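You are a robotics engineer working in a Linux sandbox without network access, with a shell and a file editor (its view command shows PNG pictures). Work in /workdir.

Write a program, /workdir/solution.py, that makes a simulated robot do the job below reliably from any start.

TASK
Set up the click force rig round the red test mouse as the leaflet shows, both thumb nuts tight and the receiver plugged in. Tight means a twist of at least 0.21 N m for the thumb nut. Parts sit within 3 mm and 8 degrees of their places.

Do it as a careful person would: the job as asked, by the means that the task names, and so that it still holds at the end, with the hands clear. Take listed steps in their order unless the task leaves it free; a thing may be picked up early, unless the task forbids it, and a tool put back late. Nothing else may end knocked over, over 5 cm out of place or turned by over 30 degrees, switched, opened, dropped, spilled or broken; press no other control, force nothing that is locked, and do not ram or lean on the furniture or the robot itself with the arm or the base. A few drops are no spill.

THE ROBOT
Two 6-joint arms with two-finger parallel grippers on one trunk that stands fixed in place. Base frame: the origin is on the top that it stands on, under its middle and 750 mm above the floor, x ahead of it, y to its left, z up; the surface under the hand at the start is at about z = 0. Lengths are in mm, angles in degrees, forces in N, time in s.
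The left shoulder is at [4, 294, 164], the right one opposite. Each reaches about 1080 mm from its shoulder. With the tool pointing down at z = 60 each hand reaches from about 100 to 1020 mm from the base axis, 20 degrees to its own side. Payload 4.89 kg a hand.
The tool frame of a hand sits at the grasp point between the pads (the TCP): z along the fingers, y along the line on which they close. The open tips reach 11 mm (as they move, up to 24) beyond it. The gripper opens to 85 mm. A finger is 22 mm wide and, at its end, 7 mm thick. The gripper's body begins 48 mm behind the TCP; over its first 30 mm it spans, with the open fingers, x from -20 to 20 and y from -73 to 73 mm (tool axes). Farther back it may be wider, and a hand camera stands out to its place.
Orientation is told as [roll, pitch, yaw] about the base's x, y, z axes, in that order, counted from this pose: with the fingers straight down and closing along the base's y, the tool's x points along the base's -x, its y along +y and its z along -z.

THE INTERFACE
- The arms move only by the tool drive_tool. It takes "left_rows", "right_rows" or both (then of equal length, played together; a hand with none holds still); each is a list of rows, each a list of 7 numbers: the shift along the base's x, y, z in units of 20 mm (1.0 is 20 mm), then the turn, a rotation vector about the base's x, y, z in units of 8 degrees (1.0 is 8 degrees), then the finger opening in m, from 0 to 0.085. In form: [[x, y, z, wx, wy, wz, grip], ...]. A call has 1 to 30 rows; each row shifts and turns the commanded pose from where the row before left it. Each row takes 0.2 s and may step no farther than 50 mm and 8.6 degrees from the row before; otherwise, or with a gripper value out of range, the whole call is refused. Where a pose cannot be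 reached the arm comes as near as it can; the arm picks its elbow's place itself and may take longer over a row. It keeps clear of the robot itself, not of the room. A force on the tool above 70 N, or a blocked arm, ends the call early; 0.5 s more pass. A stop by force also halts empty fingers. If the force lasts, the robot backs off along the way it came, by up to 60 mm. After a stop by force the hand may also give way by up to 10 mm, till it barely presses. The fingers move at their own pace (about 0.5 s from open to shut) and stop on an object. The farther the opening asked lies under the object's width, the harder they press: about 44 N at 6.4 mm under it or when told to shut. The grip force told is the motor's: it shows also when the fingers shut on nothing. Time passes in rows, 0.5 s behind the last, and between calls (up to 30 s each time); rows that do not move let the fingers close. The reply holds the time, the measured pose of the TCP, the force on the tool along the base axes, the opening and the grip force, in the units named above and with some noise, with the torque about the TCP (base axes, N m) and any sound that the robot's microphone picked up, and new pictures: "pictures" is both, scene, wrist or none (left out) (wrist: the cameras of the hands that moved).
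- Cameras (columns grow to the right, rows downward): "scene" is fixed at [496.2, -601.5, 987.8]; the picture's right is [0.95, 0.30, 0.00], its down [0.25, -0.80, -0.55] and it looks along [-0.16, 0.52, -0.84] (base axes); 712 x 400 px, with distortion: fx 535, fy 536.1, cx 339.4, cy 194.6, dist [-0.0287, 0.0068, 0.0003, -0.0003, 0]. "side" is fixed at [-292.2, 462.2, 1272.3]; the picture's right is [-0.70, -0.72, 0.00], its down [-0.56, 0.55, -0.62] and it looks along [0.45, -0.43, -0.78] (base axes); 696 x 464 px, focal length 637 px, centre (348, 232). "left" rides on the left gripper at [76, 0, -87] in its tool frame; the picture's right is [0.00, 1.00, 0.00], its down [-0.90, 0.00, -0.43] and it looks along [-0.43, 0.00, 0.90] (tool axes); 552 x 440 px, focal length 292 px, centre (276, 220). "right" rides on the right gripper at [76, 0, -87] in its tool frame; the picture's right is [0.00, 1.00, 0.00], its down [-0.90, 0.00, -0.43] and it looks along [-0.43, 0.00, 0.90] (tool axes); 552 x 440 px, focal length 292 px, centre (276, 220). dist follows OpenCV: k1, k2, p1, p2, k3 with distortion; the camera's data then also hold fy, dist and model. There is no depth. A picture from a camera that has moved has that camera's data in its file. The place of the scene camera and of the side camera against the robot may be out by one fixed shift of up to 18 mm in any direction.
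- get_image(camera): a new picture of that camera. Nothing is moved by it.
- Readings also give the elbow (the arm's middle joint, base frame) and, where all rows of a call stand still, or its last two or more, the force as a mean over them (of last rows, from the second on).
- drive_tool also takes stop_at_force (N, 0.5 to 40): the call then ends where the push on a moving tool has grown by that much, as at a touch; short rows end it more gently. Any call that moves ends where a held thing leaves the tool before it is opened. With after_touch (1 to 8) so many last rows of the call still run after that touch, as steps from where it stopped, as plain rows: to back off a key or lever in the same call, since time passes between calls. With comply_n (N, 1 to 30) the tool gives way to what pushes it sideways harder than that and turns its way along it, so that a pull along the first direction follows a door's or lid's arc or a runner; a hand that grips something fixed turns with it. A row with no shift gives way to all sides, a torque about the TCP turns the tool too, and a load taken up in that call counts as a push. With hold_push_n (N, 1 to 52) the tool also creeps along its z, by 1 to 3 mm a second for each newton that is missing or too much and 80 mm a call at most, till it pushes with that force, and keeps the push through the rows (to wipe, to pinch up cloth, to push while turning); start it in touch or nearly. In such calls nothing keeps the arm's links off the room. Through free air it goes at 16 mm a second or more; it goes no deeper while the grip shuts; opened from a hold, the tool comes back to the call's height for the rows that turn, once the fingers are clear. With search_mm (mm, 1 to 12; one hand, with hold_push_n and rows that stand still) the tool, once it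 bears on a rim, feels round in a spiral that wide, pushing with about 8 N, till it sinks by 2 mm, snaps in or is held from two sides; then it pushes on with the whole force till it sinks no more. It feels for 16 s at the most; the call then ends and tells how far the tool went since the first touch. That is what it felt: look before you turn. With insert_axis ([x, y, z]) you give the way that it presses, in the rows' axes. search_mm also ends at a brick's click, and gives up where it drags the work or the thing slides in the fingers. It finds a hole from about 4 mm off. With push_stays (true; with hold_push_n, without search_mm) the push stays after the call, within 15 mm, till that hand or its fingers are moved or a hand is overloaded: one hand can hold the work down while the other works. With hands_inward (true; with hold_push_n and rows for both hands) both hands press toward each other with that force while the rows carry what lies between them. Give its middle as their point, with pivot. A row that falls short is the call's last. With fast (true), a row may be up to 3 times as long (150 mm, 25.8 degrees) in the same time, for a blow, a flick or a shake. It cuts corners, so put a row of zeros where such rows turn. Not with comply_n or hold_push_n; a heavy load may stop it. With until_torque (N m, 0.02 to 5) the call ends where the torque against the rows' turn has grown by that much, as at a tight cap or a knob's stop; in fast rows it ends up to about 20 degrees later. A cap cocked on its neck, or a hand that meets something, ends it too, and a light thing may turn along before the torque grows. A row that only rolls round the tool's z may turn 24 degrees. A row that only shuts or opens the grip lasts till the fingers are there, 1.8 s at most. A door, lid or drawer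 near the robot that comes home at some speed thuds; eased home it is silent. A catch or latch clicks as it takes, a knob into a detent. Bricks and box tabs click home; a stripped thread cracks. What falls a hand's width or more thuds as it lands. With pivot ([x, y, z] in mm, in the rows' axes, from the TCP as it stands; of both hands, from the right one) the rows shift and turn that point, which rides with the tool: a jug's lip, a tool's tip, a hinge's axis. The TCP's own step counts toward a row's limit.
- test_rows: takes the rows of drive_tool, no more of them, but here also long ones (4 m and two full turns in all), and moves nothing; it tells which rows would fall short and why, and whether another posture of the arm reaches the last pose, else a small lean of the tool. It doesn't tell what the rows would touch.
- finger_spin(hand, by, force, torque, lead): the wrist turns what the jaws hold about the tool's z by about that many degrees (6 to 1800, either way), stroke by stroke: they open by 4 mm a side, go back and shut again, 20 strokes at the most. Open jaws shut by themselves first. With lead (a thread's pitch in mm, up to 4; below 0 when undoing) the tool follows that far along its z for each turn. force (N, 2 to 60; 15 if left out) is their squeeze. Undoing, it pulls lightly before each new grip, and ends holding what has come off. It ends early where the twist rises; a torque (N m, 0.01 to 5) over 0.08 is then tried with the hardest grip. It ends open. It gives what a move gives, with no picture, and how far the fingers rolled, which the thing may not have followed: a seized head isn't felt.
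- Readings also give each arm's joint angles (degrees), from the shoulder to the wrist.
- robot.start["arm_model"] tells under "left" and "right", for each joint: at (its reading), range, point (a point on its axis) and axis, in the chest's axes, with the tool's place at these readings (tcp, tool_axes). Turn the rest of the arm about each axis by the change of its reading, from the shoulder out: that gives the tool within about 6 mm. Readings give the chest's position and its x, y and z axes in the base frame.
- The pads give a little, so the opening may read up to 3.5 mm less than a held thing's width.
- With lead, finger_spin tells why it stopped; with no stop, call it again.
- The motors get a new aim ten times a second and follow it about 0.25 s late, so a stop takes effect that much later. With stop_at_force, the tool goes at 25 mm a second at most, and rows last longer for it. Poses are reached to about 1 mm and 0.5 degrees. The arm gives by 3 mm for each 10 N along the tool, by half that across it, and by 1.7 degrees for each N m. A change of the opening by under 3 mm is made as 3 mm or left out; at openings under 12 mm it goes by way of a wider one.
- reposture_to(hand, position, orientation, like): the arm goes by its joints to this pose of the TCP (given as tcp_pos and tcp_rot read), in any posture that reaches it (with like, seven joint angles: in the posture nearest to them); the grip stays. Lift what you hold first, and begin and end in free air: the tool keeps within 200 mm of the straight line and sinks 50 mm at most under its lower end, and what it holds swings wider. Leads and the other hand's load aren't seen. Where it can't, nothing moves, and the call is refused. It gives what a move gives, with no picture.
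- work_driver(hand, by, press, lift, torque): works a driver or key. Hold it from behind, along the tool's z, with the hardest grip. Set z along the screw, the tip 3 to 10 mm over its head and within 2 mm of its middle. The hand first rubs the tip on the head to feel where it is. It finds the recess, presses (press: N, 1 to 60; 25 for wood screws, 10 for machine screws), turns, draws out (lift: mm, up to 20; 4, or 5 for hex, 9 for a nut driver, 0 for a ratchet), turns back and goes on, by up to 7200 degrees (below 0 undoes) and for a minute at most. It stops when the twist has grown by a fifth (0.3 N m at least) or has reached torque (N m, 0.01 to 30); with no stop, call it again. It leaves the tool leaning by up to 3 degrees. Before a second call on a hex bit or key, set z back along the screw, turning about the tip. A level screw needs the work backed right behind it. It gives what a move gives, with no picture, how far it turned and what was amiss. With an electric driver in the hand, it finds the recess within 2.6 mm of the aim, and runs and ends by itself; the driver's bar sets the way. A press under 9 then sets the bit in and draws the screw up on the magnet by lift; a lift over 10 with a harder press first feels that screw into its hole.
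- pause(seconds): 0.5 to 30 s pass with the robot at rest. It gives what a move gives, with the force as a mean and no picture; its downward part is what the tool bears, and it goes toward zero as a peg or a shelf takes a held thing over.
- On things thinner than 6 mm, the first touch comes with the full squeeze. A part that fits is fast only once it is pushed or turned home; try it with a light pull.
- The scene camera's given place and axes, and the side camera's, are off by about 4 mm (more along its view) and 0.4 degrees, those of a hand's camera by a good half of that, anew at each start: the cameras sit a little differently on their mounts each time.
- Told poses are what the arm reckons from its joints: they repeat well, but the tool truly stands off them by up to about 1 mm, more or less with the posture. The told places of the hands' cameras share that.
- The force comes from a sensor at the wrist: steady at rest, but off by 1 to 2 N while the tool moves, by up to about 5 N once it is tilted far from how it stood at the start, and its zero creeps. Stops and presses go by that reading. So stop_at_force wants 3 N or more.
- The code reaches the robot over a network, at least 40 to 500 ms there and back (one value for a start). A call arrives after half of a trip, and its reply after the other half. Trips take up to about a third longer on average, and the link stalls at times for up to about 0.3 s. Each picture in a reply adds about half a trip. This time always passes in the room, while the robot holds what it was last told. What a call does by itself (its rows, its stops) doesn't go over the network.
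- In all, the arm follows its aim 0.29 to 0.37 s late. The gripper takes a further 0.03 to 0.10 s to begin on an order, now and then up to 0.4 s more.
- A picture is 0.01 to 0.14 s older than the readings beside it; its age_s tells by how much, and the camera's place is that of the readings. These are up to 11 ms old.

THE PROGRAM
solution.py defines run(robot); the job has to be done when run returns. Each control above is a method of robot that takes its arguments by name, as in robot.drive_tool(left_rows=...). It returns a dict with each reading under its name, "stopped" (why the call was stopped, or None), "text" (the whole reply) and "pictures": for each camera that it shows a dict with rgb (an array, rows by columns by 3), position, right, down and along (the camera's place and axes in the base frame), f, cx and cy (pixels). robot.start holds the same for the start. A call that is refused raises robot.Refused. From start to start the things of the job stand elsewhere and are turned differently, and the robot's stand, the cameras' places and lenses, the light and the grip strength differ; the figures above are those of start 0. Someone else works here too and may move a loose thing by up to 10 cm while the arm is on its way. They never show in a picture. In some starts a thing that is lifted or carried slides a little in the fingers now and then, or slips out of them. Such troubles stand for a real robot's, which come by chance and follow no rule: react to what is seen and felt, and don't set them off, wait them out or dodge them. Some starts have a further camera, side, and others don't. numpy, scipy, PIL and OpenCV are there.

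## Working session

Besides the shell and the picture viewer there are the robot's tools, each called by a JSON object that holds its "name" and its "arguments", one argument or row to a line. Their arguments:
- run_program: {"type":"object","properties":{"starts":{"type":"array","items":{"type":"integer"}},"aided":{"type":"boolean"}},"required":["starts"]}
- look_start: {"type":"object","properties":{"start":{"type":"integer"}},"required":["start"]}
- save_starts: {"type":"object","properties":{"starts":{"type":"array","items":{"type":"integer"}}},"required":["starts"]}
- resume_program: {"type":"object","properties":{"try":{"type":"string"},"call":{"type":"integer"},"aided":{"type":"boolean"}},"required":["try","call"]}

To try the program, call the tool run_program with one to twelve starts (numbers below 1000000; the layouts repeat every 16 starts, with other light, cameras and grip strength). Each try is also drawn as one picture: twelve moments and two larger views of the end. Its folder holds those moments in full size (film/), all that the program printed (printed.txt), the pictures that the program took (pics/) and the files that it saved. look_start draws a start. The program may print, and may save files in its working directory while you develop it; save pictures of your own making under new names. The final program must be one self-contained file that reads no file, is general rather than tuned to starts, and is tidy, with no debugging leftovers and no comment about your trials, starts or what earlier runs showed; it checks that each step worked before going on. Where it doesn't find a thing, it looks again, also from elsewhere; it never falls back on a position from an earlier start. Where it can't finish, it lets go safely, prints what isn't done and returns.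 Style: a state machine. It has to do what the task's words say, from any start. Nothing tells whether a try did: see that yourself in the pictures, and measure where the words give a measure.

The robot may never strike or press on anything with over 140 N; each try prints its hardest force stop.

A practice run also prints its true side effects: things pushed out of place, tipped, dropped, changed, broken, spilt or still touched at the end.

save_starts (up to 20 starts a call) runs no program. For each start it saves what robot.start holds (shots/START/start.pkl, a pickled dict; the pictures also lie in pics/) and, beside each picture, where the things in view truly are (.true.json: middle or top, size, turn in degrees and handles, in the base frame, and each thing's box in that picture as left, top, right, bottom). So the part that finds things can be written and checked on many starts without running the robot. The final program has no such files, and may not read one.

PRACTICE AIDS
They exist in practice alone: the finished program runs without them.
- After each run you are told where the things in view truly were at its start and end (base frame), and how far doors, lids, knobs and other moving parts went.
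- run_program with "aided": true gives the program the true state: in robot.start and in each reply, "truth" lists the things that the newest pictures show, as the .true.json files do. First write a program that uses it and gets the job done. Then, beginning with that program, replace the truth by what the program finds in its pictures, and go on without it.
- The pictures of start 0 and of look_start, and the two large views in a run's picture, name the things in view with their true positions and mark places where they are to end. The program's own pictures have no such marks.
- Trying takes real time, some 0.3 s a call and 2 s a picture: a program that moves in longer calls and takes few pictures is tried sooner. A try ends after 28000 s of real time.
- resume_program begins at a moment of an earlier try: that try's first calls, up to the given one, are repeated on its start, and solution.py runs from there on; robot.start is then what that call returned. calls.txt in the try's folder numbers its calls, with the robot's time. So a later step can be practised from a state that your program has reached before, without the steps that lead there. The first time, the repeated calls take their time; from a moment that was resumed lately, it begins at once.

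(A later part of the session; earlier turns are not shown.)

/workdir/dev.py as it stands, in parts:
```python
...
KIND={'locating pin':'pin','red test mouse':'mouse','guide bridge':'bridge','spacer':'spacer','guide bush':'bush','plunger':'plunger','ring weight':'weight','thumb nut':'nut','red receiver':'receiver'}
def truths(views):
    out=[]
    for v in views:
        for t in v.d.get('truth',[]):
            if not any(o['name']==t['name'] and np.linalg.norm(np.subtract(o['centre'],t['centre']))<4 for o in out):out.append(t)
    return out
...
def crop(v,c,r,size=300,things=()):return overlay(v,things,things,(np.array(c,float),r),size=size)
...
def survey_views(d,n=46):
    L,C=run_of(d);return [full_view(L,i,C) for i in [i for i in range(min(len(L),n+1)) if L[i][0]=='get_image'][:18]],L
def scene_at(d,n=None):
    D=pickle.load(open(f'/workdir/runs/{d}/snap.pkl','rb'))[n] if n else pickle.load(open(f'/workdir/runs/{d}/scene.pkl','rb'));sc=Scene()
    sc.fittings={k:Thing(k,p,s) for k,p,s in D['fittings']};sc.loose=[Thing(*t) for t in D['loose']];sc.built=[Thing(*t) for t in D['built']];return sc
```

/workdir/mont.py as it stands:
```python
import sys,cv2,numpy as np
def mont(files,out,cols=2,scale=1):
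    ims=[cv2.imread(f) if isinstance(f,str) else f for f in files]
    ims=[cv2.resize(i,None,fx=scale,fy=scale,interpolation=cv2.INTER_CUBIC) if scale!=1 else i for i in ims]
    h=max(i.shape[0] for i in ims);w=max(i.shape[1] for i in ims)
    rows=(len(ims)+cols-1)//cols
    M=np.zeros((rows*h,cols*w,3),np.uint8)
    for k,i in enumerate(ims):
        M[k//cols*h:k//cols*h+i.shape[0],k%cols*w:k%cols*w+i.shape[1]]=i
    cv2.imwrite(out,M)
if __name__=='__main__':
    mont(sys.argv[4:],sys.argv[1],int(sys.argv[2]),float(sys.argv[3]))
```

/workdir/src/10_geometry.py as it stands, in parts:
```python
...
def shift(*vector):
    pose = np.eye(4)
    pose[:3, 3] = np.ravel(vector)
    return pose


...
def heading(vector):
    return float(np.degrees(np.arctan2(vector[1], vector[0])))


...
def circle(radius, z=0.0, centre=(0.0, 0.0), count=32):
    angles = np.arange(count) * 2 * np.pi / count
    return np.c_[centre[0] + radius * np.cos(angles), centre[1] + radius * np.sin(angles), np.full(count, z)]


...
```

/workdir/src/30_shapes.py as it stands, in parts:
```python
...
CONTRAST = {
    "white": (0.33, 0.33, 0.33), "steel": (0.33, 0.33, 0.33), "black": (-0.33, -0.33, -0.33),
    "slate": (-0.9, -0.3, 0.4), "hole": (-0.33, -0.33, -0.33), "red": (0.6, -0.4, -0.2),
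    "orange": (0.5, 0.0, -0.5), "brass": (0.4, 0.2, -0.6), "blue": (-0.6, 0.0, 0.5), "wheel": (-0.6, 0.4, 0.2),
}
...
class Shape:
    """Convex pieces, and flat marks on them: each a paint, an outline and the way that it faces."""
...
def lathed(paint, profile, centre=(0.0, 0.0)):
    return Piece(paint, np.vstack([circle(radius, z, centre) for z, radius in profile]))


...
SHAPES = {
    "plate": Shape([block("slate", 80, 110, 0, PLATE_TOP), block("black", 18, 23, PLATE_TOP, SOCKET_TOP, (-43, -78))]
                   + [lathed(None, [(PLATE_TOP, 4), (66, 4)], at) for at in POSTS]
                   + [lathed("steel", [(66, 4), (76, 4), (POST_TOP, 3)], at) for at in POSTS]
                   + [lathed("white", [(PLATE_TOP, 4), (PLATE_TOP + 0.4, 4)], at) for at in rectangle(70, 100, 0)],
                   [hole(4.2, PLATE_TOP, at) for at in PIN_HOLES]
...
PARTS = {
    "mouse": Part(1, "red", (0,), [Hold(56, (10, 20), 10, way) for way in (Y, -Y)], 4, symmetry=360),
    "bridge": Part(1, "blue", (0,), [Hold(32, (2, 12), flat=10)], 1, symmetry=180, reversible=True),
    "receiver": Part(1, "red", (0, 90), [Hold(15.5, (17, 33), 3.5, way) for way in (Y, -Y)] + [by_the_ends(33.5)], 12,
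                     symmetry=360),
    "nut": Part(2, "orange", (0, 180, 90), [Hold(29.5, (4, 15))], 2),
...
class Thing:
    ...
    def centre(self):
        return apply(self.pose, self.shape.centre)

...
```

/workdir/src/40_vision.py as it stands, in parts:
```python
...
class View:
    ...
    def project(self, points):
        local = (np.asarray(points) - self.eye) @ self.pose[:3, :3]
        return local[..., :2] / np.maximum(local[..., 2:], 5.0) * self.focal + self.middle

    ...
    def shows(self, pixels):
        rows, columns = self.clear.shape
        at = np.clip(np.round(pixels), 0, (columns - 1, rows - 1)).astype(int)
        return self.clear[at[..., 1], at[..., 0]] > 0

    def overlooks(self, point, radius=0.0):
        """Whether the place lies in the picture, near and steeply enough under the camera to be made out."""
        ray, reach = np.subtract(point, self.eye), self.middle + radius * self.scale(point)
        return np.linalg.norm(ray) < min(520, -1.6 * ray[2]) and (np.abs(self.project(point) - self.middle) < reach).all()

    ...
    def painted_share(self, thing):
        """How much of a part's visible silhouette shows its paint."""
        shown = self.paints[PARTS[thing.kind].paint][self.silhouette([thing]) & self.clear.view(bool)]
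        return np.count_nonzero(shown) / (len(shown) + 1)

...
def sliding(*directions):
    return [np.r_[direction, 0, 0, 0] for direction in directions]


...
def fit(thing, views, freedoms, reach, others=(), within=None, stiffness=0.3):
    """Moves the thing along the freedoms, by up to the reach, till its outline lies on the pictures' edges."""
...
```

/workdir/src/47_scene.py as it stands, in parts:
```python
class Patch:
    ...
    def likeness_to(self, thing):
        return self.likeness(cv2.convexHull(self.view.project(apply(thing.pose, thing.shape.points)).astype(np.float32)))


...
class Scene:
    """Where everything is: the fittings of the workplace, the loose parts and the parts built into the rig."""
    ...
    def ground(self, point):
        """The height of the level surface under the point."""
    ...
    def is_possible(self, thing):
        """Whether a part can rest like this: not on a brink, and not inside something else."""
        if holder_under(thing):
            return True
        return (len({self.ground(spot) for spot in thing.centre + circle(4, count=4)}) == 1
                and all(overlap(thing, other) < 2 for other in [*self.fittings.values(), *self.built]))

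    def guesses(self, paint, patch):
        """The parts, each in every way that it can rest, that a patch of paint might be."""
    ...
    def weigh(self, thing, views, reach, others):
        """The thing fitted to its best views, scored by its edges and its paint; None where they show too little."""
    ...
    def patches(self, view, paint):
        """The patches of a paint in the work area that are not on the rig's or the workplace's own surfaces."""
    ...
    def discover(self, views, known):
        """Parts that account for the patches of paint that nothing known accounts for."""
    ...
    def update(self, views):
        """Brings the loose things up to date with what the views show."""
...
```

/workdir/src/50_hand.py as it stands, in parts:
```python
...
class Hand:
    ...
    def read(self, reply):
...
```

```bash
cd /workdir && cat xrec.py dev.py ed.py nt.sh; cat t1.py x2.py m3.py slid.py top.py; ls runs
```

```text
import pickle,time,traceback
np.set_printoptions(suppress=True,linewidth=200,precision=2)
LOG=[]
class Rec:
    def __init__(s,r):
        s.r=r;s.start=r.start;s.Refused=r.Refused;s.n=0;s.pics=0;s.keep('start',{},r.start)
    def keep(s,name,kw,d):
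        e=dict(d);e['pictures']={c:{k:v for k,v in p.items() if k!='rgb'} for c,p in d.get('pictures',{}).items()};LOG.append((name,kw,e))
    def __getattr__(s,name):
        def call(**kw):
            d=getattr(s.r,name)(**kw);s.n+=1;s.keep(name,kw,d);return d
        return call
def dump(job):
    return dict(fittings=[(t.kind,t.pose.copy(),t.score) for t in job.scene.fittings.values() if t],loose=[(t.kind,t.pose.copy(),t.score) for t in job.scene.loose],built=[(t.kind,t.pose.copy(),t.score) for t in job.scene.built],
                cams={h.side:(h.camera.mount_error,list(h.camera.offsets[:12]),list(h.camera.tints)) for h in job.hands},hands={h.side:(h.aim,h.pose,h.gap,h.load and h.load.kind,h.grip) for h in job.hands})
NOTES=open('notes.txt','w');SNAP={};GRIPS={}
def said(hand):
    t=hand.reply['text'];return ' '.join(l for l in t.split('\n') if not l.startswith(('left','right','clock','chest'))).replace('; the commanded pose is now the measured one','')[:300]
def note(job,*a):
    if a[0] in(' grip',' held'):GRIPS[job.robot.n]=(job.hand.load.kind,job.hand.grip.copy(),a[0])
    if a[0]=='choose':SNAP[job.robot.n]=dict(dump(job),done=[s.part is not None for s in job.steps])
    print(job.robot.n,*([job.step.name] if a[0]=='approach' else []),*[round(float(x),2) if isinstance(x,(float,np.floating)) else x for x in a],file=NOTES,flush=True)
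def restore(job,D):
    job.scene.fittings={k:Thing(k,p,s) for k,p,s in D['fittings']};job.scene.loose=[Thing(*t) for t in D['loose']];job.scene.built=[Thing(*t) for t in D['built']]
    for h in job.hands:h.camera=Camera(*D['cams'][h.side]);h.opening=h.gap
    for s,t in zip([s for s,d in zip(job.steps,D['done']) if d],job.scene.built):s.part=t
RESUME=None
def run(robot):
    if RESUME and 'arm_model' not in robot.start:robot.start['arm_model']=pickle.load(open('/workdir/shots/0/start.pkl','rb'))['arm_model']
    job=Job(Rec(robot));t=time.time()
    try:
        if RESUME:
            restore(job,pickle.load(open(f'/workdir/runs/{RESUME[0]}/snap.pkl','rb'))[RESUME[1]]);job.survey=job.choose
        job.run()
    except Exception:traceback.print_exc()
    print('done',sum(s.part is not None for s in job.steps),'real',round(time.time()-t),'cpu',round(time.process_time()))
    pickle.dump(dump(job),open('scene.pkl','wb'));pickle.dump(LOG,open('log.pkl','wb'));pickle.dump(GRIPS,open('grips.pkl','wb'));pickle.dump(SNAP,open('snap.pkl','wb'))
import pickle,re,glob,collections,time,sys,json
for _f in sorted(glob.glob('/workdir/src/*.py')):exec(compile(open(_f).read(),_f,'exec'))
from mont import mont
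np.set_printoptions(suppress=True,linewidth=200,precision=2)
_S0=pickle.load(open('/workdir/shots/0/start.pkl','rb'))
LK={s:Linkage(_S0['arm_model'][s],_S0['chest position']) for s in ('left','right')}
def pose_of(d,side):
    P=shift(d[side+'_tcp_pos']);P[:3,:3]=Rotation.from_euler('xyz',d[side+'_tcp_rot'],degrees=True).as_matrix()@np.diag([-1.,1,-1]);return P
FH=Camera
def views_of(path,H=None):
    H=H or {'left':Camera(),'right':Camera()};out=[]
    for d in pickle.load(open(path,'rb')):
        for c,p in d['pictures'].items():
            balls=[b[0] for s in LK for n,b in LK[s].solve(pose_of(d,s)[None],d[s+'_finger_gap'])[1].items() if s!=c or n not in('hand','wrist')]
            v=View(p,H[c],d[c+'_tcp_pos'],d[c+'_finger_gap'],np.vstack(balls));v.side=c;v.d=d;out.append(v)
    return out
def bgr(v):
    im=v.image-6;return np.ascontiguousarray(np.clip(im*120/np.median(im[:250]),0,255).astype(np.uint8)[:,:,::-1])
def overlay(v,things,others=(),crop=None,s=4,size=None):
    im=bgr(v);im[v.clear==0]=im[v.clear==0]*np.array([1,1,.8])+np.array([0,0,40])
    if crop is None:x0,y0,w,h=0,0,552,440
    else:
        c=v.project(crop[0]);r=int(crop[1]*v.scale(crop[0]));x0,y0,w,h=int(c[0])-r,int(c[1])-r,2*r,2*r
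        if size:s=size/w
    M=np.array([[s,0,(-x0+.5)*s-.5],[0,s,(-y0+.5)*s-.5]],float);im=cv2.warpAffine(im,M,(int(round(w*s)),int(round(h*s))),flags=cv2.INTER_CUBIC)
    for t in things:
        if t.kind=='mast':continue
        o=Outline(t,v,[x for x in others if x is not t])
        for p in o.pixels@M[:,:2].T+M[:,2]:cv2.circle(im,(int(p[0]*16),int(p[1]*16)),12,(0,255,0),-1,cv2.LINE_AA,4)
    im=np.ascontiguousarray(im[::-1,::-1])
    if crop is None:
        for t in things:
            p=v.project(t.centre)@M[:,:2].T+M[:,2]
            if np.abs(p).max()<3000:cv2.putText(im,'%s %.2f'%(t.kind[:4],t.score),(int(im.shape[1]-p[0])+8,int(im.shape[0]-p[1])-8),0,.4,(0,255,255))
    return im
def fitdims(kind,build,p0,items,free,iters=(4,3,2,1.5,1,1),prior=0.3):
    """items: list of (Thing,[views],others)"""
    p=np.array(p0,float);sk=Piece.skin;Piece.skin=lambda s:s.points
    for tol in iters:
        SHAPES[kind]=build(p);data=[];sc=[]
        for th,vs,oth in items:
            f=fit(th,vs,free(th),tol if tol>1 else 0,oth);th.pose=f.pose;sc.append(f.score);D=[]
            for v in vs:
                o=Outline(th,v,oth)
                if len(o.points)<8:continue
                off,st=o.scan(3*tol);pull=st*np.exp(-.5*(off/tol)**2);e=o.pixels+o.normals*off[np.arange(len(pull)),pull.argmax(1),None]
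                D.append((v,o,e,pull.max(1)))
            data.append(D)
        def res(q):
            SHAPES[kind]=build(q);R=[]
            for (th,vs,oth),D in zip(items,data):
                r=[];J=[]
                for v,o,e,w in D:
                    n=Outline(th,v,oth);d,j=cKDTree(np.c_[n.pixels,n.normals*3]).query(np.c_[o.pixels,o.normals*3])
                    r.append(((e-n.pixels[j])*n.normals[j]).sum(1)*w);J.append(o.slopes(np.array(free(th)),th.centre)*w[:,None])
                if not r:continue
                r=np.concatenate(r);J=np.vstack(J);R.append(r-J@np.linalg.lstsq(J,r,rcond=1e-3)[0])
            return np.concatenate(R)
        r0=res(p);Jm=np.array([np.clip((res(p+.1*e)-res(p-.1*e))/.2,-6,6) for e in np.eye(len(p))]).T
        p=p-np.linalg.solve(Jm.T@Jm+prior*10*np.eye(len(p)),Jm.T@r0)
    SHAPES[kind]=build(p);Piece.skin=sk;print(kind,p.round(2).tolist(),'score',np.mean(sc).round(2),'rms',r0.std().round(3));return p
KIND={'locating pin':'pin','red test mouse':'mouse','guide bridge':'bridge','spacer':'spacer','guide bush':'bush','plunger':'plunger','ring weight':'weight','thumb nut':'nut','red receiver':'receiver'}
def truths(views):
    out=[]
    for v in views:
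        for t in v.d.get('truth',[]):
            if not any(o['name']==t['name'] and np.linalg.norm(np.subtract(o['centre'],t['centre']))<4 for o in out):out.append(t)
    return out
def load_log(d):
    L=pickle.load(open(d+'/log.pkl','rb'));fs=collections.defaultdict(list)
    for f in sorted(glob.glob(d+'/pics/*.png'),key=lambda f:int(f.split('/')[-1].split('_')[0])):fs[f.split('_')[-1][:-4]].append(f)
    for n,kw,e in L:
        for c,p in e['pictures'].items():p['file']=fs[c].pop(0)
    return L
def with_rgb(e):
    e=dict(e);e['pictures']={c:dict(p,rgb=cv2.imread(p['file'])[:,:,::-1].copy()) for c,p in e['pictures'].items()};return e
class End(BaseException):pass
class Replay:
    class Refused(Exception):pass
    def __init__(s,d,stop=None):s.L=load_log(d);s.start=with_rgb(s.L[0][2]);s.n=0;s.stop=stop
    def __getattr__(s,name):
        def call(**kw):
            s.n+=1
            if s.n>=len(s.L) or s.L[s.n][0]!=name or s.n==s.stop:raise End(s.n)
            return with_rgb(s.L[s.n][2])
        return call
def tail(e):return e['text'].split('chest axes')[-1].split('\n',1)[-1] if '\n' in e['text'].split('chest axes')[-1] else ''
def show_log(L,a=0,b=None):
    for i,(n,kw,e) in list(enumerate(L))[a:b]:
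        side=kw.get('hand') or kw.get('camera') or ('left' if 'left_rows' in kw else 'right');r=kw.get(side+'_rows')
        print(i,n[:6],side[0],'' if r is None else (len(r),(np.sum(r,0)[:3]*20).round(1).tolist(),round(r[-1][6]*1000,1)),{k:v for k,v in kw.items() if 'rows' not in k and k not in('hand','camera')} or '',*[e.get(side+k,'') for k in ('_tcp_pos','_tcp_rot','_force','_finger_gap','_finger_force')],e.get('stopped') or '',tail(e)[:400])
class Fake:
    start=_S0
def job_of(d):
    D=pickle.load(open(d+'/scene.pkl','rb'));job=Job(Fake())
    job.scene.fittings={k:Thing(k,p,s) for k,p,s in D['fittings']};job.scene.loose=[Thing(*t) for t in D['loose']];job.scene.built=[Thing(*t) for t in D['built']]
    for h in job.hands:h.aim,h.pose,h.gap=D['hands'][h.side][:3];h.camera=Camera(*D['cams'][h.side])
    return job
def lean_of(T):return round(np.degrees(np.arctan2(T[2,0],-T[2,2])))
def yaw_of(T):return round(heading(T[:3,1])-90)
def topview(job,c,r=130,size=400,tools=()):
    im=np.full((size,size,3),200,np.uint8);k=size/2/r
    def px(P):return np.c_[size/2-(P[:,1]-c[1])*k,size/2-(P[:,0]-c[0])*k].astype(np.int32)
    for t in job.scene.things:
        for p in t.shape.pieces:cv2.polylines(im,[cv2.convexHull(px(apply(t.pose,p.points)))],True,(0,0,0))
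        cv2.putText(im,t.kind[:3],tuple(px(t.centre[None])[0].tolist()),0,.4,(200,0,0))
    for T,g in tools:
        for b in hand_boxes(g):cv2.polylines(im,[cv2.convexHull(px(apply(T,box_corners(*b))))],True,(0,0,255))
    return im
def view_at(L,i,cams):
    n,kw,e=L[i];c=kw['camera'];d=[x[2] for x in L[:i] if 'left_tcp_pos' in x[2]][-1]
    v=View(with_rgb(e)['pictures'][c],Camera(*[np.array(x).tolist() if k else x for k,x in enumerate(cams[c])]),d[c+'_tcp_pos'],d[c+'_finger_gap']);v.side=c;return v
def crop(v,c,r,size=300,things=()):return overlay(v,things,things,(np.array(c,float),r),size=size)
def run_of(d):
    d='/workdir/runs/'+d;return load_log(d),pickle.load(open(d+'/scene.pkl','rb'))['cams']
def note(*a):pass
def said(h):return ''
def full_view(L,i,cams):
    n,kw,e=L[i];c=kw['camera'];d=[x[2] for x in L[:i] if 'left_tcp_pos' in x[2]][-1]
    balls=[b[0] for s in LK for n,b in LK[s].solve(pose_of(d,s)[None],d[s+'_finger_gap'])[1].items() if s!=c or n not in('hand','wrist')]
    v=View(with_rgb(e)['pictures'][c],Camera(*[np.array(x).tolist() if k else x for k,x in enumerate(cams[c])]),d[c+'_tcp_pos'],d[c+'_finger_gap'],np.vstack(balls+[MAST_POLE]));v.side=c;v.d=e;v.i=i;return v
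def survey_views(d,n=46):
    L,C=run_of(d);return [full_view(L,i,C) for i in [i for i in range(min(len(L),n+1)) if L[i][0]=='get_image'][:18]],L
def scene_at(d,n=None):
    D=pickle.load(open(f'/workdir/runs/{d}/snap.pkl','rb'))[n] if n else pickle.load(open(f'/workdir/runs/{d}/scene.pkl','rb'));sc=Scene()
    sc.fittings={k:Thing(k,p,s) for k,p,s in D['fittings']};sc.loose=[Thing(*t) for t in D['loose']];sc.built=[Thing(*t) for t in D['built']];return sc
import glob
def sub(*pairs):
    for old,new in zip(pairs[::2],pairs[1::2]):
        hits=[f for f in sorted(glob.glob('/workdir/src/*.py')) if old in open(f).read()]
        assert len(hits)==1 and open(hits[0]).read().count(old)==1,(len(hits),old)
        s=open(hits[0]).read().replace(old,new);open(hits[0],'w').write(s)
def between(a,b,new):
    hits=[f for f in sorted(glob.glob('/workdir/src/*.py')) if a in open(f).read()];assert len(hits)==1,(hits,a)
    s=open(hits[0]).read();assert s.count(a)==1,a;i=s.index(a);j=len(s) if b is None else s.index(b,i+1);open(hits[0],'w').write(s[:i]+new+s[j:])
# nt.sh run from to
awk -v a=$2 -v b=$3 '$1>=a && $1<=b' /workdir/runs/$1/notes.txt | grep -v -E "^[0-9]+ (choose|grasp|carry|align|insert|release|tighten|verify)$" | sed 's/  */ /g; s/\[ /[/g; s/ \]/]/g' | cut -c1-${4:-230}
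exec(open('dev.py').read())
ims=[]
for d in ('011_start14','011_start15','010_start0','010_start11'):
    vs,L=survey_views(d,42);sc=scene_at(d,42)
    for t in truths(vs):
        if t['name'] in KIND:
            k=KIND[t['name']];m=[x for x in sc.loose if x.kind==k and np.linalg.norm(x.centre-t['centre'])<5]
            if not m or m[0].score<.5:
                th=Thing(k,shift(*t['centre'][:2],0));print(d,k,t['centre'],[x.score for x in m],sc.ground(th.centre),sc.is_possible(th),sc.weigh(th,vs,3,list(sc.fittings.values())).score)
                near=sorted([v for v in vs if v.overlooks(th.centre)],key=lambda v:np.linalg.norm(v.eye-th.centre))[:4]
                for v in near:
                    f=fit(th,[v],sliding(X,Y),3);print('  ',v.i,round(f.score,2),round(f.share,2),round(v.painted_share(th),2),[round(p.likeness_to(th),2) for p in sc.patches(v,'white') if np.linalg.norm(p.spot-th.centre)<25]);ims.append(crop(v,th.centre,50,200))
                ims+=[np.zeros((200,200,3),np.uint8)]*(4-len(near))
L,C=run_of('010_start4');v=full_view(L,243,C);t=[t for t in scene_at('010_start4',265).loose if t.kind=='plunger'][1];ims.append(crop(v,t.centre,70,200,[t]))
mont(ims,'o.png',8)
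Job.choose=lambda s:None
exec(open('dev.py').read())
for d in sys.argv[1:]:
    job=job_of(d);sc=job.scene;sc.loose=[t for t in sc.loose if t.score>.55 or t.tilt<1];t0=time.time();out=[]
    def go(h,T):
        r=Space(sc).route(h,T)
        if r:h.aim=h.pose=T
        return bool(r)
    def reach(h,T,low):
        room=Space(sc).arm_room(h,np.array([T,low]),h.gap,h.other.parked_balls)[1:].min(1)
        for i in np.argsort(-np.minimum(room,30),kind='stable'):
            if room[i]<0:break
            if (go(h.other,h.other.parks[i]) or go(h,h.parks[0]) and go(h.other,h.other.parks[i])) and go(h,T):
                if i:out.append(f'p{i}')
                return
        out.append(f'NOROUTE({h.side} {h.aim[:3,3].round()}->{T[:3,3].round()} {Space(sc).travel_room(h,[T]).ravel().round()} {room})');h.aim=h.pose=T
    for st in leaflet_steps():
        seat=sc.fittings['plate'].pose@st.seat
        for k in range(4):
            c=sorted([t for t in sc.loose if t.kind==st.kind],key=lambda t:-t.score)
            if not c:out.append('MISSING '+st.kind);break
            p=Planner(sc,job.hands,c[0]).plan(seat)
            if not p:out.append(f'NOPLAN {st.kind} {c[0].centre}');sc.loose.remove(c[0]);break
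            h=p.hand;out.append(f"{st.kind[:3]}{'' if p.seats else '~%d'%PARTS[st.kind].holds.index(p.hold)}:{h.side[0]}{lean_of(p.pick.pose)}/{p.cost:.0f}")
            hp,hq=raised(p.pick.pose,58),raised(p.put.pose,max(st.depth+18,56-st.seat[2,3]) if p.seats else 58)
            h.gap=h.opening=p.pick.opening;reach(h,hp,p.pick.pose);sc.loose.remove(p.thing);h.load,h.grip,h.gap=p.thing,p.grip,p.hold.width
            reach(h,hq,p.put.pose);h.load=None;p.thing.pose=p.put.pose@p.grip
            if p.seats:sc.built.append(p.thing);break
            sc.loose.append(p.thing)
    print(d,round(time.time()-t0),' '.join(out))
exec(open('dev.py').read())
for d in sys.argv[1:]:
    d=d.split('/')[-1];L,C=run_of(d);G=pickle.load(open(f'runs/{d}/grips.pkl','rb'));N={int(l.split()[0]):l for l in open(f'runs/{d}/notes.txt') if ' held ' in l and 'TROUBLE' not in l};g0=None
    for i,(k,g,what) in G.items():
        if what==' grip':g0=g
        n,kw,e=L[i];c=kw['camera'];T=pose_of([x[2] for x in L[:i] if 'left_tcp_pos' in x[2]][-1],c);t=Thing(k,T@g0)
        tr=[x for x in e['truth'] if KIND.get(x['name'])==k and np.linalg.norm(x['centre']-t.centre)<30]
        if not tr:continue
        dv=np.array(tr[0]['centre'])-t.centre
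        if np.linalg.norm(dv)>2 or abs(tr[0]['tilt']-t.tilt)>2.5 or any(f'{i}  SLID' in l for l in open(f'runs/{d}/notes.txt')):print(d[4:],i,k,what,'tool',(dv@T[:3,:3]).round(1),'tilt',tr[0]['tilt'],round(t.tilt),re.sub(' +',' ',N.get(i,'').strip()[9:]))
exec(open('dev.py').read())
d=sys.argv[1];a,b=int(sys.argv[2]),int(sys.argv[3]);L,C=run_of(d);last=None
P=[p for k,p,s in pickle.load(open(f'runs/{d}/scene.pkl','rb'))['fittings'] if k=='plate'][0][:2,3];P=np.round(P/10)*10
for i,(n,kw,e) in enumerate(L):
    if e['pictures'] and a<=i<=b:
        s=[(t['name'].split()[-1][:4],*(np.array(t['centre'])-(*P,0)).astype(int).tolist(),'/%d'%(t['yaw'] if 'mouse' in t['name'] else t['tilt'])) for t in e['truth'] if t['centre'][2]>62 and 'nut' not in t['name'] or 'mouse' in t['name']]
        if s and s!=last:print(i,' | '.join(' '.join(map(str,x)) for x in s));last=s
002_start2
003_start2
004_start2
005_start2
006_start16
006_start19
006_start22
006_start26
006_start27
006_start28
007_start0
007_start1
008_start0
008_start2
008_start3
008_start4
008_start5
008_start6
008_start7
008_start8
009_start2
010_start0
010_start1
010_start10
010_start11
010_start3
010_start4
011_start12
011_start13
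011_start14
011_start15
011_start9
```

View /workdir/start0/pics/000_scene.png

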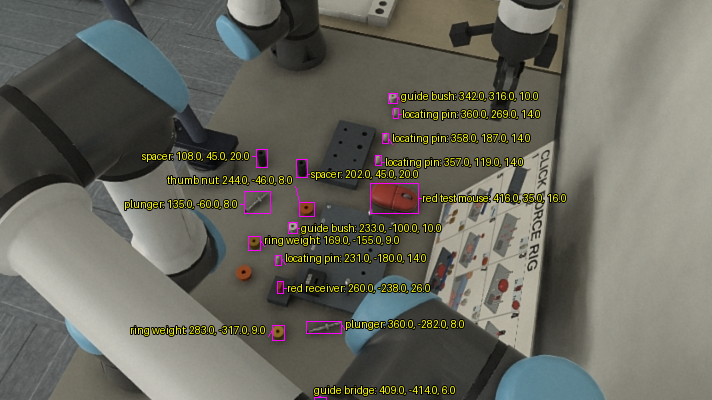

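```bash
cd /workdir && export OMP_NUM_THREADS=1 && sed -i 's/sc=scene_at(d,42)$/sc=scene_at(d,42 if d<"011" else None)/' t1.py && python t1.py
```

```text
011_start15 pin [233.0, -107.0, 14.0] [] 0.0 True 0.37921947926136146
   40 0.46 1.0 0.25 [0.26, 0.12]
   36 0.34 1.0 0.14 [0.12]
   29 0.6 1.0 0.31 [0.11, 0.0]
   27 0.75 1.0 0.36 [0.53, 0.21]
011_start15 pin [166.0, -71.0, 14.0] [] 0.0 True 0.2970877786459237
   27 0.61 0.56 0.73 [0.41, 0.09]
   29 0.55 1.0 0.12 []
   23 0.5 1.0 0.15 [0.15, 0.09]
   34 0.34 1.0 0.09 [0.07]
010_start0 pin [231.0, -180.0, 14.0] [np.float64(0.43005563066219277)] 0.0 True 0.4302152589385108
   40 0.42 1.0 0.23 [0.23, 0.0, 0.13]
   36 0.41 1.0 0.38 [0.12]
   29 0.55 0.2 0.47 []
   23 0.59 1.0 0.56 [0.17]
010_start11 pin [207.0, -196.0, 14.0] [np.float64(0.4103699392320772)] 0.0 True 0.40963745084232195
   29 0.56 1.0 0.29 [0.19, 0.02]
   36 0.4 0.53 0.1 []
   34 0.53 1.0 0.2 [0.13, 0.04]
   23 0.44 1.0 0.24 [0.14]
```

View /workdir/o.png

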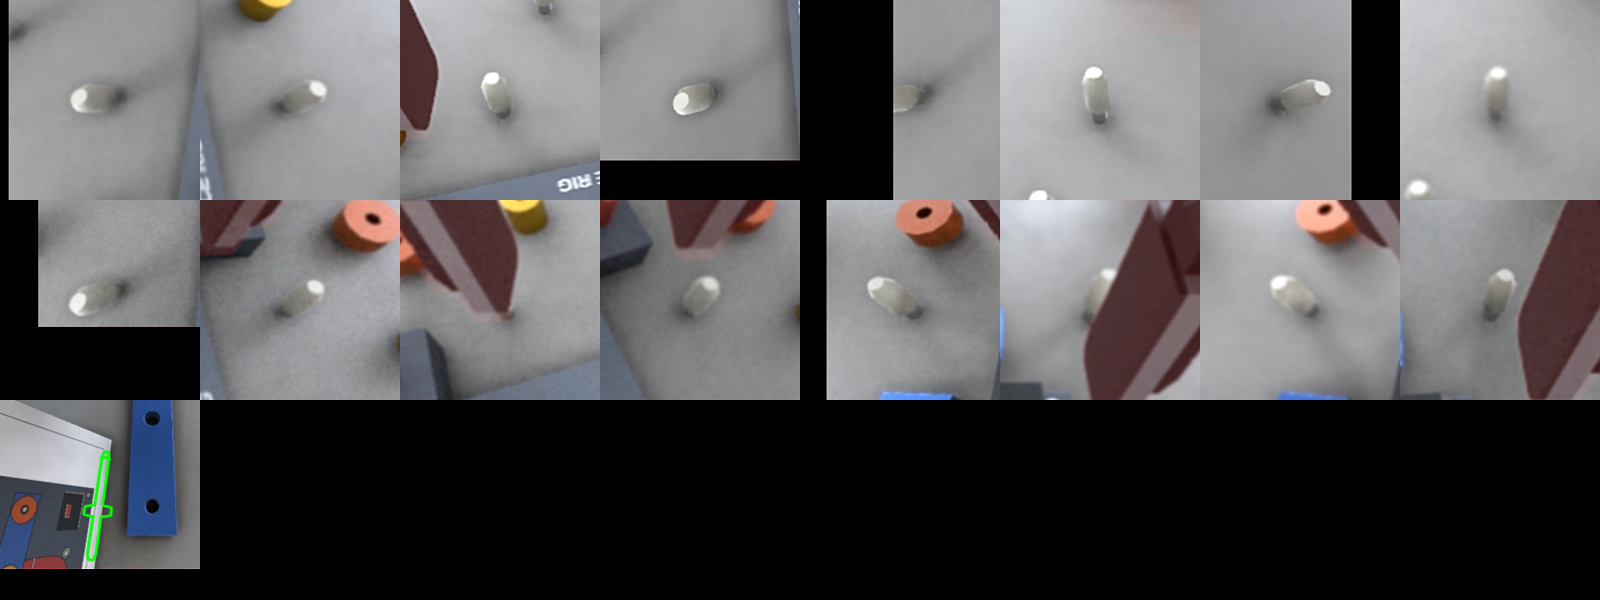

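```bash
cd /workdir && export OMP_NUM_THREADS=1 && cat > d1.py <<'EOF'
exec(open('dev.py').read())
from multiprocessing import Pool
cv2.setNumThreads(1)
def one(d):
    vs,L=survey_views(d,46);old=scene_at(d);sc=Scene()
    for k in('plate','leaflet'):sc.fittings[k]=old.fittings[k]
    t0=time.time();sc.update(vs);tr=[t for t in truths(vs) if t['name'] in KIND];out=[];S=collections.defaultdict(list)
    for t in L[0][2].get('truth',[]):
        if t['name'] in KIND and not any(o['name']==t['name'] and np.linalg.norm(np.subtract(o['centre'],t['centre']))<4 for o in tr):tr.append(t)
    used=[]
    for t in tr:
        k=KIND[t['name']];m=[x for x in sc.loose if x.kind==k and np.linalg.norm(x.centre-t['centre'])<5 and (abs(x.tilt-t['tilt'])<15 or PARTS[k].reversible)]
        if m:used+=m;S[k].append(m[0].score)
        else:out.append(f"MISS {k} {t['centre']} {t['tilt']}")
    for x in sc.loose:
        if x not in used:out.append(f"{'?' if sum(KIND[t['name']]==x.kind for t in tr)<PARTS[x.kind].count else 'PHANTOM'} {x.kind} {x.centre.round()} {x.tilt:.0f} {x.score:.2f}")
    for k,p in PARTS.items():
        if sum(x.kind==k for x in sc.loose)<p.count:out.append('SHORT '+k)
    return d,round(time.time()-t0),out,S
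ds=sys.argv[1:] or [d.split('/')[-1] for d in sorted(glob.glob('runs/00[89]_*')+glob.glob('runs/01[01]_*'))]
A=collections.defaultdict(list)
with Pool(2) as P:
    for d,t,out,S in P.imap(one,ds):
        print(d,t,*out,sep=' | ',flush=True)
        for k in S:A[k]+=S[k]
for k in A:print(k,np.percentile(A[k],[0,5,25,50]))
EOF
timeout 570 python d1.py
```

```text
008_start0 | 19 | ? nut [ 175. -224.    8.] 0 0.69
008_start2 | 17 | ? nut [  53. -112.    8.] 0 0.86
008_start3 | 24 | ? nut [ 222. -373.    8.] 0 0.76
008_start4 | 18 | ? nut [ 345. -329.    8.] 0 0.76
008_start5 | 16 | ? nut [ 331. -239.    8.] 0 0.88
008_start6 | 14 | MISS pin [43.0, 123.0, 14.0] 0 | ? nut [ 172. -296.    8.] 0 0.74 | SHORT pin
008_start7 | 15 | ? nut [ 269. -438.    8.] 0 0.85
008_start8 | 16
009_start2 | 17 | ? nut [  53. -112.    8.] 0 0.87
010_start0 | 19 | ? nut [ 175. -224.    8.] 0 0.68
010_start1 | 17 | ? nut [ 254. -141.    8.] 0 0.85
010_start10 | 16
010_start11 | 20 | ? nut [ 152. -196.    8.] 0 0.79
010_start3 | 18 | ? nut [ 222. -373.    8.] 0 0.77
010_start4 | 14 | ? nut [ 345. -329.    8.] 0 0.77
011_start12 | 16
011_start13 | 16 | ? nut [222.  19.   8.] 0 0.85
011_start14 | 18 | ? nut [ 255. -375.    8.] 0 0.69
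011_start15 | 17 | MISS pin [233.0, -107.0, 14.0] 0 | MISS pin [166.0, -71.0, 14.0] 0 | ? nut [ 275. -339.    8.] 0 0.83 | SHORT pin
011_start9 | 17 | MISS bush [227.0, 425.0, 10.0] 0 | ? nut [409. -98.   8.] 0 0.81 | SHORT bush
pin [0.41 0.57 0.73 0.8 ]
mouse [0.53 0.53 0.59 0.68]
bridge [0.62 0.62 0.71 0.78]
spacer [0.76 0.79 0.82 0.89]
bush [0.66 0.68 0.75 0.79]
plunger [0.5  0.55 0.62 0.66]
weight [0.62 0.64 0.69 0.73]
receiver [0.61 0.62 0.66 0.7 ]
nut [0.7  0.74 0.79 0.82]
```

```bash
cd /workdir && export OMP_NUM_THREADS=1 && cat > t1.py <<'EOF'
exec(open('dev.py').read())
ims=[]
for d,k,c in (('008_start6','pin',(43,123)),('011_start9','bush',(227,425))):
    vs,L=survey_views(d,46);sc=scene_at(d)
    th=Thing(k,shift(*c,0));print(d,k,sc.ground(th.centre),sc.is_possible(th),sc.weigh(th,vs,3,list(sc.fittings.values())).score,sc.fittings['plate'].centre)
    near=sorted([v for v in vs if v.overlooks(th.centre)],key=lambda v:np.linalg.norm(v.eye-th.centre))[:4]
    for v in near:
        f=fit(th,[v],sliding(X,Y),3);print('  ',v.i,round(f.score,2),round(f.share,2),round(v.painted_share(th),2),[round(p.likeness_to(th),2) for p in sc.patches(v,'white') if np.linalg.norm(p.spot-th.centre)<25]);ims.append(crop(v,th.centre,60,200))
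    ims+=[np.zeros((200,200,3),np.uint8)]*(4-len(near))
mont(ims,'o.png',8)
for d in sorted(glob.glob('runs/00[89]_*')+glob.glob('runs/01[01]_*')):
    sc=scene_at(d[5:],42 if '010' in d else None);P=sc.fittings['plate'].centre;C=np.array([t.centre for t in sc.loose]);print(d[5:],P.round(),np.linalg.norm(C-P,axis=1).max().round(),C.min(0)[:2].round(),C.max(0)[:2].round(),sc.fittings['leaflet'].pose[:2,3].round(),round(heading(sc.fittings['leaflet'].pose[:3,0]),1))
EOF
python t1.py
```

```text
008_start6 pin 0.0 True 0.3453501704097042 [260.91  19.37  39.5 ]
   31 0.5 1.0 0.13 [0.14]
   13 0.53 1.0 0.54 [0.58, 0.22]
   38 0.49 1.0 0.2 []
   22 0.65 1.0 0.53 [0.66, 0.23]
011_start9 bush 0.0 True 0.8707426136098171 [310.17  19.98  39.5 ]
   6 0.82 1.0 0.83 [0.55, 0.15]
   8 0.88 1.0 0.8 [0.11, 0.39, 0.47]
   10 0.92 1.0 0.86 [0.48, 0.2]
008_start0 [ 360. -129.   40.] 446.0 [ 108. -415.] [416. 315.] [ 521. -151.] 0.2
008_start2 [310. -30.  40.] 420.0 [  49. -400.] [524. 360.] [472. -31.] -0.1
008_start3 [310. -80.  40.] 420.0 [  70. -424.] [508. 337.] [474. -28.] -0.1
008_start4 [360. -80.  40.] 415.0 [ 147. -401.] [575. 326.] [522. -81.] 0.0
008_start5 [360. -80.  40.] 426.0 [ 112. -374.] [459. 345.] [522. -80.] -0.0
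008_start6 [261.  19.  40.] 436.0 [  -2. -302.] [501. 453.] [422.  20.] -0.2
008_start7 [360. -80.  40.] 446.0 [ 101. -438.] [565. 345.] [522. -80.] 0.0
008_start8 [360. 120.  40.] 440.0 [ 128. -252.] [518. 518.] [522. 120.] 0.0Traceback (most recent call last):
  File "/workdir/t1.py", line 12, in <module>
    sc=scene_at(d[5:],42 if '010' in d else None);P=sc.fittings['plate'].centre;C=np.array([t.centre for t in sc.loose]);print(d[5:],P.round(),np.linalg.norm(C-P,axis=1).max().round(),C.min(0)[:2].round(),C.max(0)[:2].round(),sc.fittings['leaflet'].pose[:2,3].round(),round(heading(sc.fittings['leaflet'].pose[:3,0]),1))
                                                                                                                                                              ~^~
ValueError: operands could not be broadcast together with shapes (0,) (3,) 
```

View /workdir/o.png

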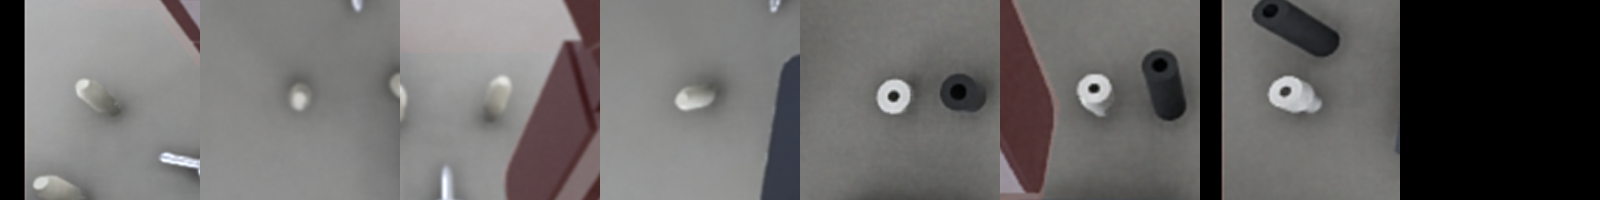

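```bash
cd /workdir && export OMP_NUM_THREADS=1 && cat > t1.py <<'EOF'
exec(open('dev.py').read())
d='011_start9';vs,L=survey_views(d,46);old=scene_at(d);sc=Scene()
for k in('plate','leaflet','rack'):sc.fittings[k]=old.fittings[k]
for t in sc.discover([v for v in vs if v.i in(6,8,10)],[]):
    if np.linalg.norm(t.centre-(227,425,10))<30:print(t.kind,t.centre,t.tilt,t.score)
print([(t.kind,t.centre.round(),round(t.tilt),round(t.score,2)) for t in old.loose if t.kind in('bush','pin')])
# contrast study
import copy
items=[]
for d in ('008_start6','011_start15','010_start0','010_start11','008_start3','011_start12'):
    vs,L=survey_views(d,46)
    for t in truths(vs):
        if t['name']=='locating pin':
            th=Thing('pin',shift(*t['centre'][:2],0))
            items+=[(th,v) for v in vs if v.overlooks(th.centre) and v.shows(v.project(th.centre))]
print(len(items))
rng=np.random.default_rng(0)
for k in (0,.7,1.4,2.5):
  for mark in (0,1):
    CONTRAST['cream']=(.33+.5*k,.33+.5*k,.33-k)
    SHAPES['pin']=Shape([lathed("steel", [(0, 2.8), (1.2, 3.9), (9, 3.9)]), lathed("cream", [(9, 6), (23, 6), (28.5, 3.4)])],[("white",circle(3.4,28.5),Z)]*mark)
    a=[fit(th,[v],sliding(X,Y),3).score for th,v in items];b=[fit(Thing('pin',shift(22,22,0)@th.pose),[v],sliding(X,Y),4).score for th,v in items]
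    print(k,mark,np.percentile(a,[2,10,25,50,90]),np.percentile(b,[50,75,90,98]))
EOF
python t1.py
```

```text
[('pin', array([343., 299.,  14.]), 0, np.float64(0.93)), ('pin', array([401., 315.,  14.]), 0, np.float64(0.9)), ('bush', array([ 13., 208.,  10.]), 0, np.float64(0.79)), ('pin', array([177.,  95.,  14.]), 0, np.float64(0.73)), ('pin', array([ 86., 125.,  14.]), 0, np.float64(0.63))]
136
0 0 [0.34 0.5  0.64 0.77 0.89] [0.02 0.08 0.12 0.19]
0 1 [0.44 0.53 0.63 0.72 0.79] [0.03 0.08 0.14 0.24]
0.7 0 [0.38 0.52 0.65 0.78 0.89] [0.03 0.08 0.13 0.18]
0.7 1 [0.47 0.56 0.64 0.72 0.79] [0.03 0.08 0.14 0.24]
1.4 0 [0.42 0.55 0.67 0.79 0.89] [0.03 0.09 0.13 0.17]
1.4 1 [0.5  0.58 0.66 0.73 0.8 ] [0.03 0.09 0.14 0.24]
2.5 0 [0.48 0.59 0.7  0.8  0.9 ] [0.05 0.1  0.16 0.19]
2.5 1 [0.52 0.6  0.67 0.73 0.81] [0.04 0.1  0.14 0.24]
```

```bash
cd /workdir && export OMP_NUM_THREADS=1 && cat > t1.py <<'EOF'
exec(open('dev.py').read())
d='011_start9';vs,L=survey_views(d,46);old=scene_at(d);sc=Scene()
for k in('plate','leaflet','rack'):sc.fittings[k]=old.fittings[k]
print(old.fittings['rack'].centre,old.fittings['rack'].score)
for v in [v for v in vs if v.i in(6,8,10)]:
    print([t for t in v.d['truth'] if 'bush' in t['name']])
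    for p in sc.patches(v,'white'):
        if np.linalg.norm(p.spot-(227,425,10))<30:
            print(v.i,p.spot,p.width,p.length)
            G={g:p.likeness_to(g) for g in sc.guesses('white',p)}
            for g in sorted(G,key=G.get)[::-1][:3]:
                o=sc.weigh(g,[v],4,[]);o2=sc.weigh(o,vs,3,list(sc.fittings.values()));print('  ',g.kind,g.tilt,G[g],o.centre,o.score,o2.score,sc.is_possible(o2))
EOF
python t1.py
```

```text
[235.27 269.75  10.  ] 0.8201213019678449
[{'name': 'guide bush', 'centre': [227.0, 425.0, 10.0], 'size': [19.0, 19.0, 20.0], 'yaw': -10.0, 'tilt': 0, 'foot_top_z': [0.0, 20.0]}, {'name': 'guide bush', 'centre': [13.0, 207.0, 10.0], 'size': [19.0, 19.0, 20.0], 'yaw': -106.0, 'tilt': 0, 'foot_top_z': [0.0, 20.0]}]
6 [236.48 425.88  12.  ] 19.569965362548828 43.74007797241211
   plunger 80.7 0.6666814683293806 [236.5  426.44   7.86] 0.2440288995945446 0.1736069697114854 True
   plunger 80.7 0.5790426148308936 [234.23 426.15   7.86] 0.1943973603682187 0.17674732454649075 True
   pin 90.0 0.5047226202144459 [236.48 422.28   6.  ] 0.19699557658801978 0.21822277133257678 True
6 [239.34 427.4   12.  ] 8.093140602111816 23.497314453125
   pin 0.0 0.452366408248184 [239.95 427.75  14.25] 0.0859538454278385 0.10677658267336147 True
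   pin 90.0 0.42163254951687346 [235.66 427.82   6.  ] 0.2205697194605805 0.22615629417988292 True
   pin 90.0 0.4211799209120662 [241.37 427.62   6.  ] 0.16752325935499646 0.1784200018591684 True
[{'name': 'guide bush', 'centre': [227.0, 425.0, 10.0], 'size': [19.0, 19.0, 20.0], 'yaw': -10.0, 'tilt': 0, 'foot_top_z': [0.0, 20.0]}, {'name': 'guide bush', 'centre': [13.0, 207.0, 10.0], 'size': [19.0, 19.0, 20.0], 'yaw': -106.0, 'tilt': 0, 'foot_top_z': [0.0, 20.0]}]
8 [235.35 402.51  12.  ] 70.08868408203125 81.09980773925781
   plunger 80.7 0.18396360609574952 [232.78 406.1    7.86] 0.15027970732131044 0.11079281535051462 True
   plunger 80.7 0.16430763117557798 [233.58 404.11   7.86] 0.19230887754565892 0.08331331011272562 True
8 [234.75 426.57  12.  ] 27.0456485748291 66.06478881835938
   plunger 80.70000000000002 0.5553854807290869 [232.36 426.64   7.86] 0.17628631083811944 0.23622431195240212 True
   plunger 80.7 0.5303006773598959 [231.32 435.07   7.86] 0.20908168183886422 0.19023300662799733 True
8 [235.03 431.51  12.  ] 16.304706573486328 39.97727584838867
   pin 90.0 0.5087474666326687 [227.18 435.36   6.  ] 0.3297641928582634 0.3164343627281391 True
   pin 90.0 0.4958511743525285 [232.51 433.38   6.  ] 0.20527198428431753 0.24855673375157514 True
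   plunger 80.70000000000002 0.4410209366178443 [231.34 435.92   7.86] 0.18654234512643852 0.18263672584090276 True
[{'name': 'guide bush', 'centre': [227.0, 425.0, 10.0], 'size': [19.0, 19.0, 20.0], 'yaw': -10.0, 'tilt': 0, 'foot_top_z': [0.0, 20.0]}, {'name': 'guide bush', 'centre': [13.0, 207.0, 10.0], 'size': [19.0, 19.0, 20.0], 'yaw': -106.0, 'tilt': 0, 'foot_top_z': [0.0, 20.0]}]
10 [240.   430.29  12.  ] 28.440515518188477 55.46778869628906
   plunger 80.7 0.6371584999005775 [239.96 433.2    7.86] 0.26495234501471504 0.22242463056537462 True
   plunger 80.7 0.5180738889153861 [240.34 431.71   7.86] 0.1657270316835442 0.238555737699872 True
10 [234.26 427.96  12.  ] 8.704320907592773 16.842952728271484
   pin 90.0 0.32301020425683624 [235.8  434.75   6.  ] 0.3291407599547503 0.20778921218182106 True
   pin 90.0 0.32300370224614156 [235.2  433.33   6.  ] 0.39931783359101636 0.2268027279988405 True
   pin 0.0 0.3079040056546579 [232.27 426.78  14.25] 0.2820445517448882 0.4040566703105646 True
```

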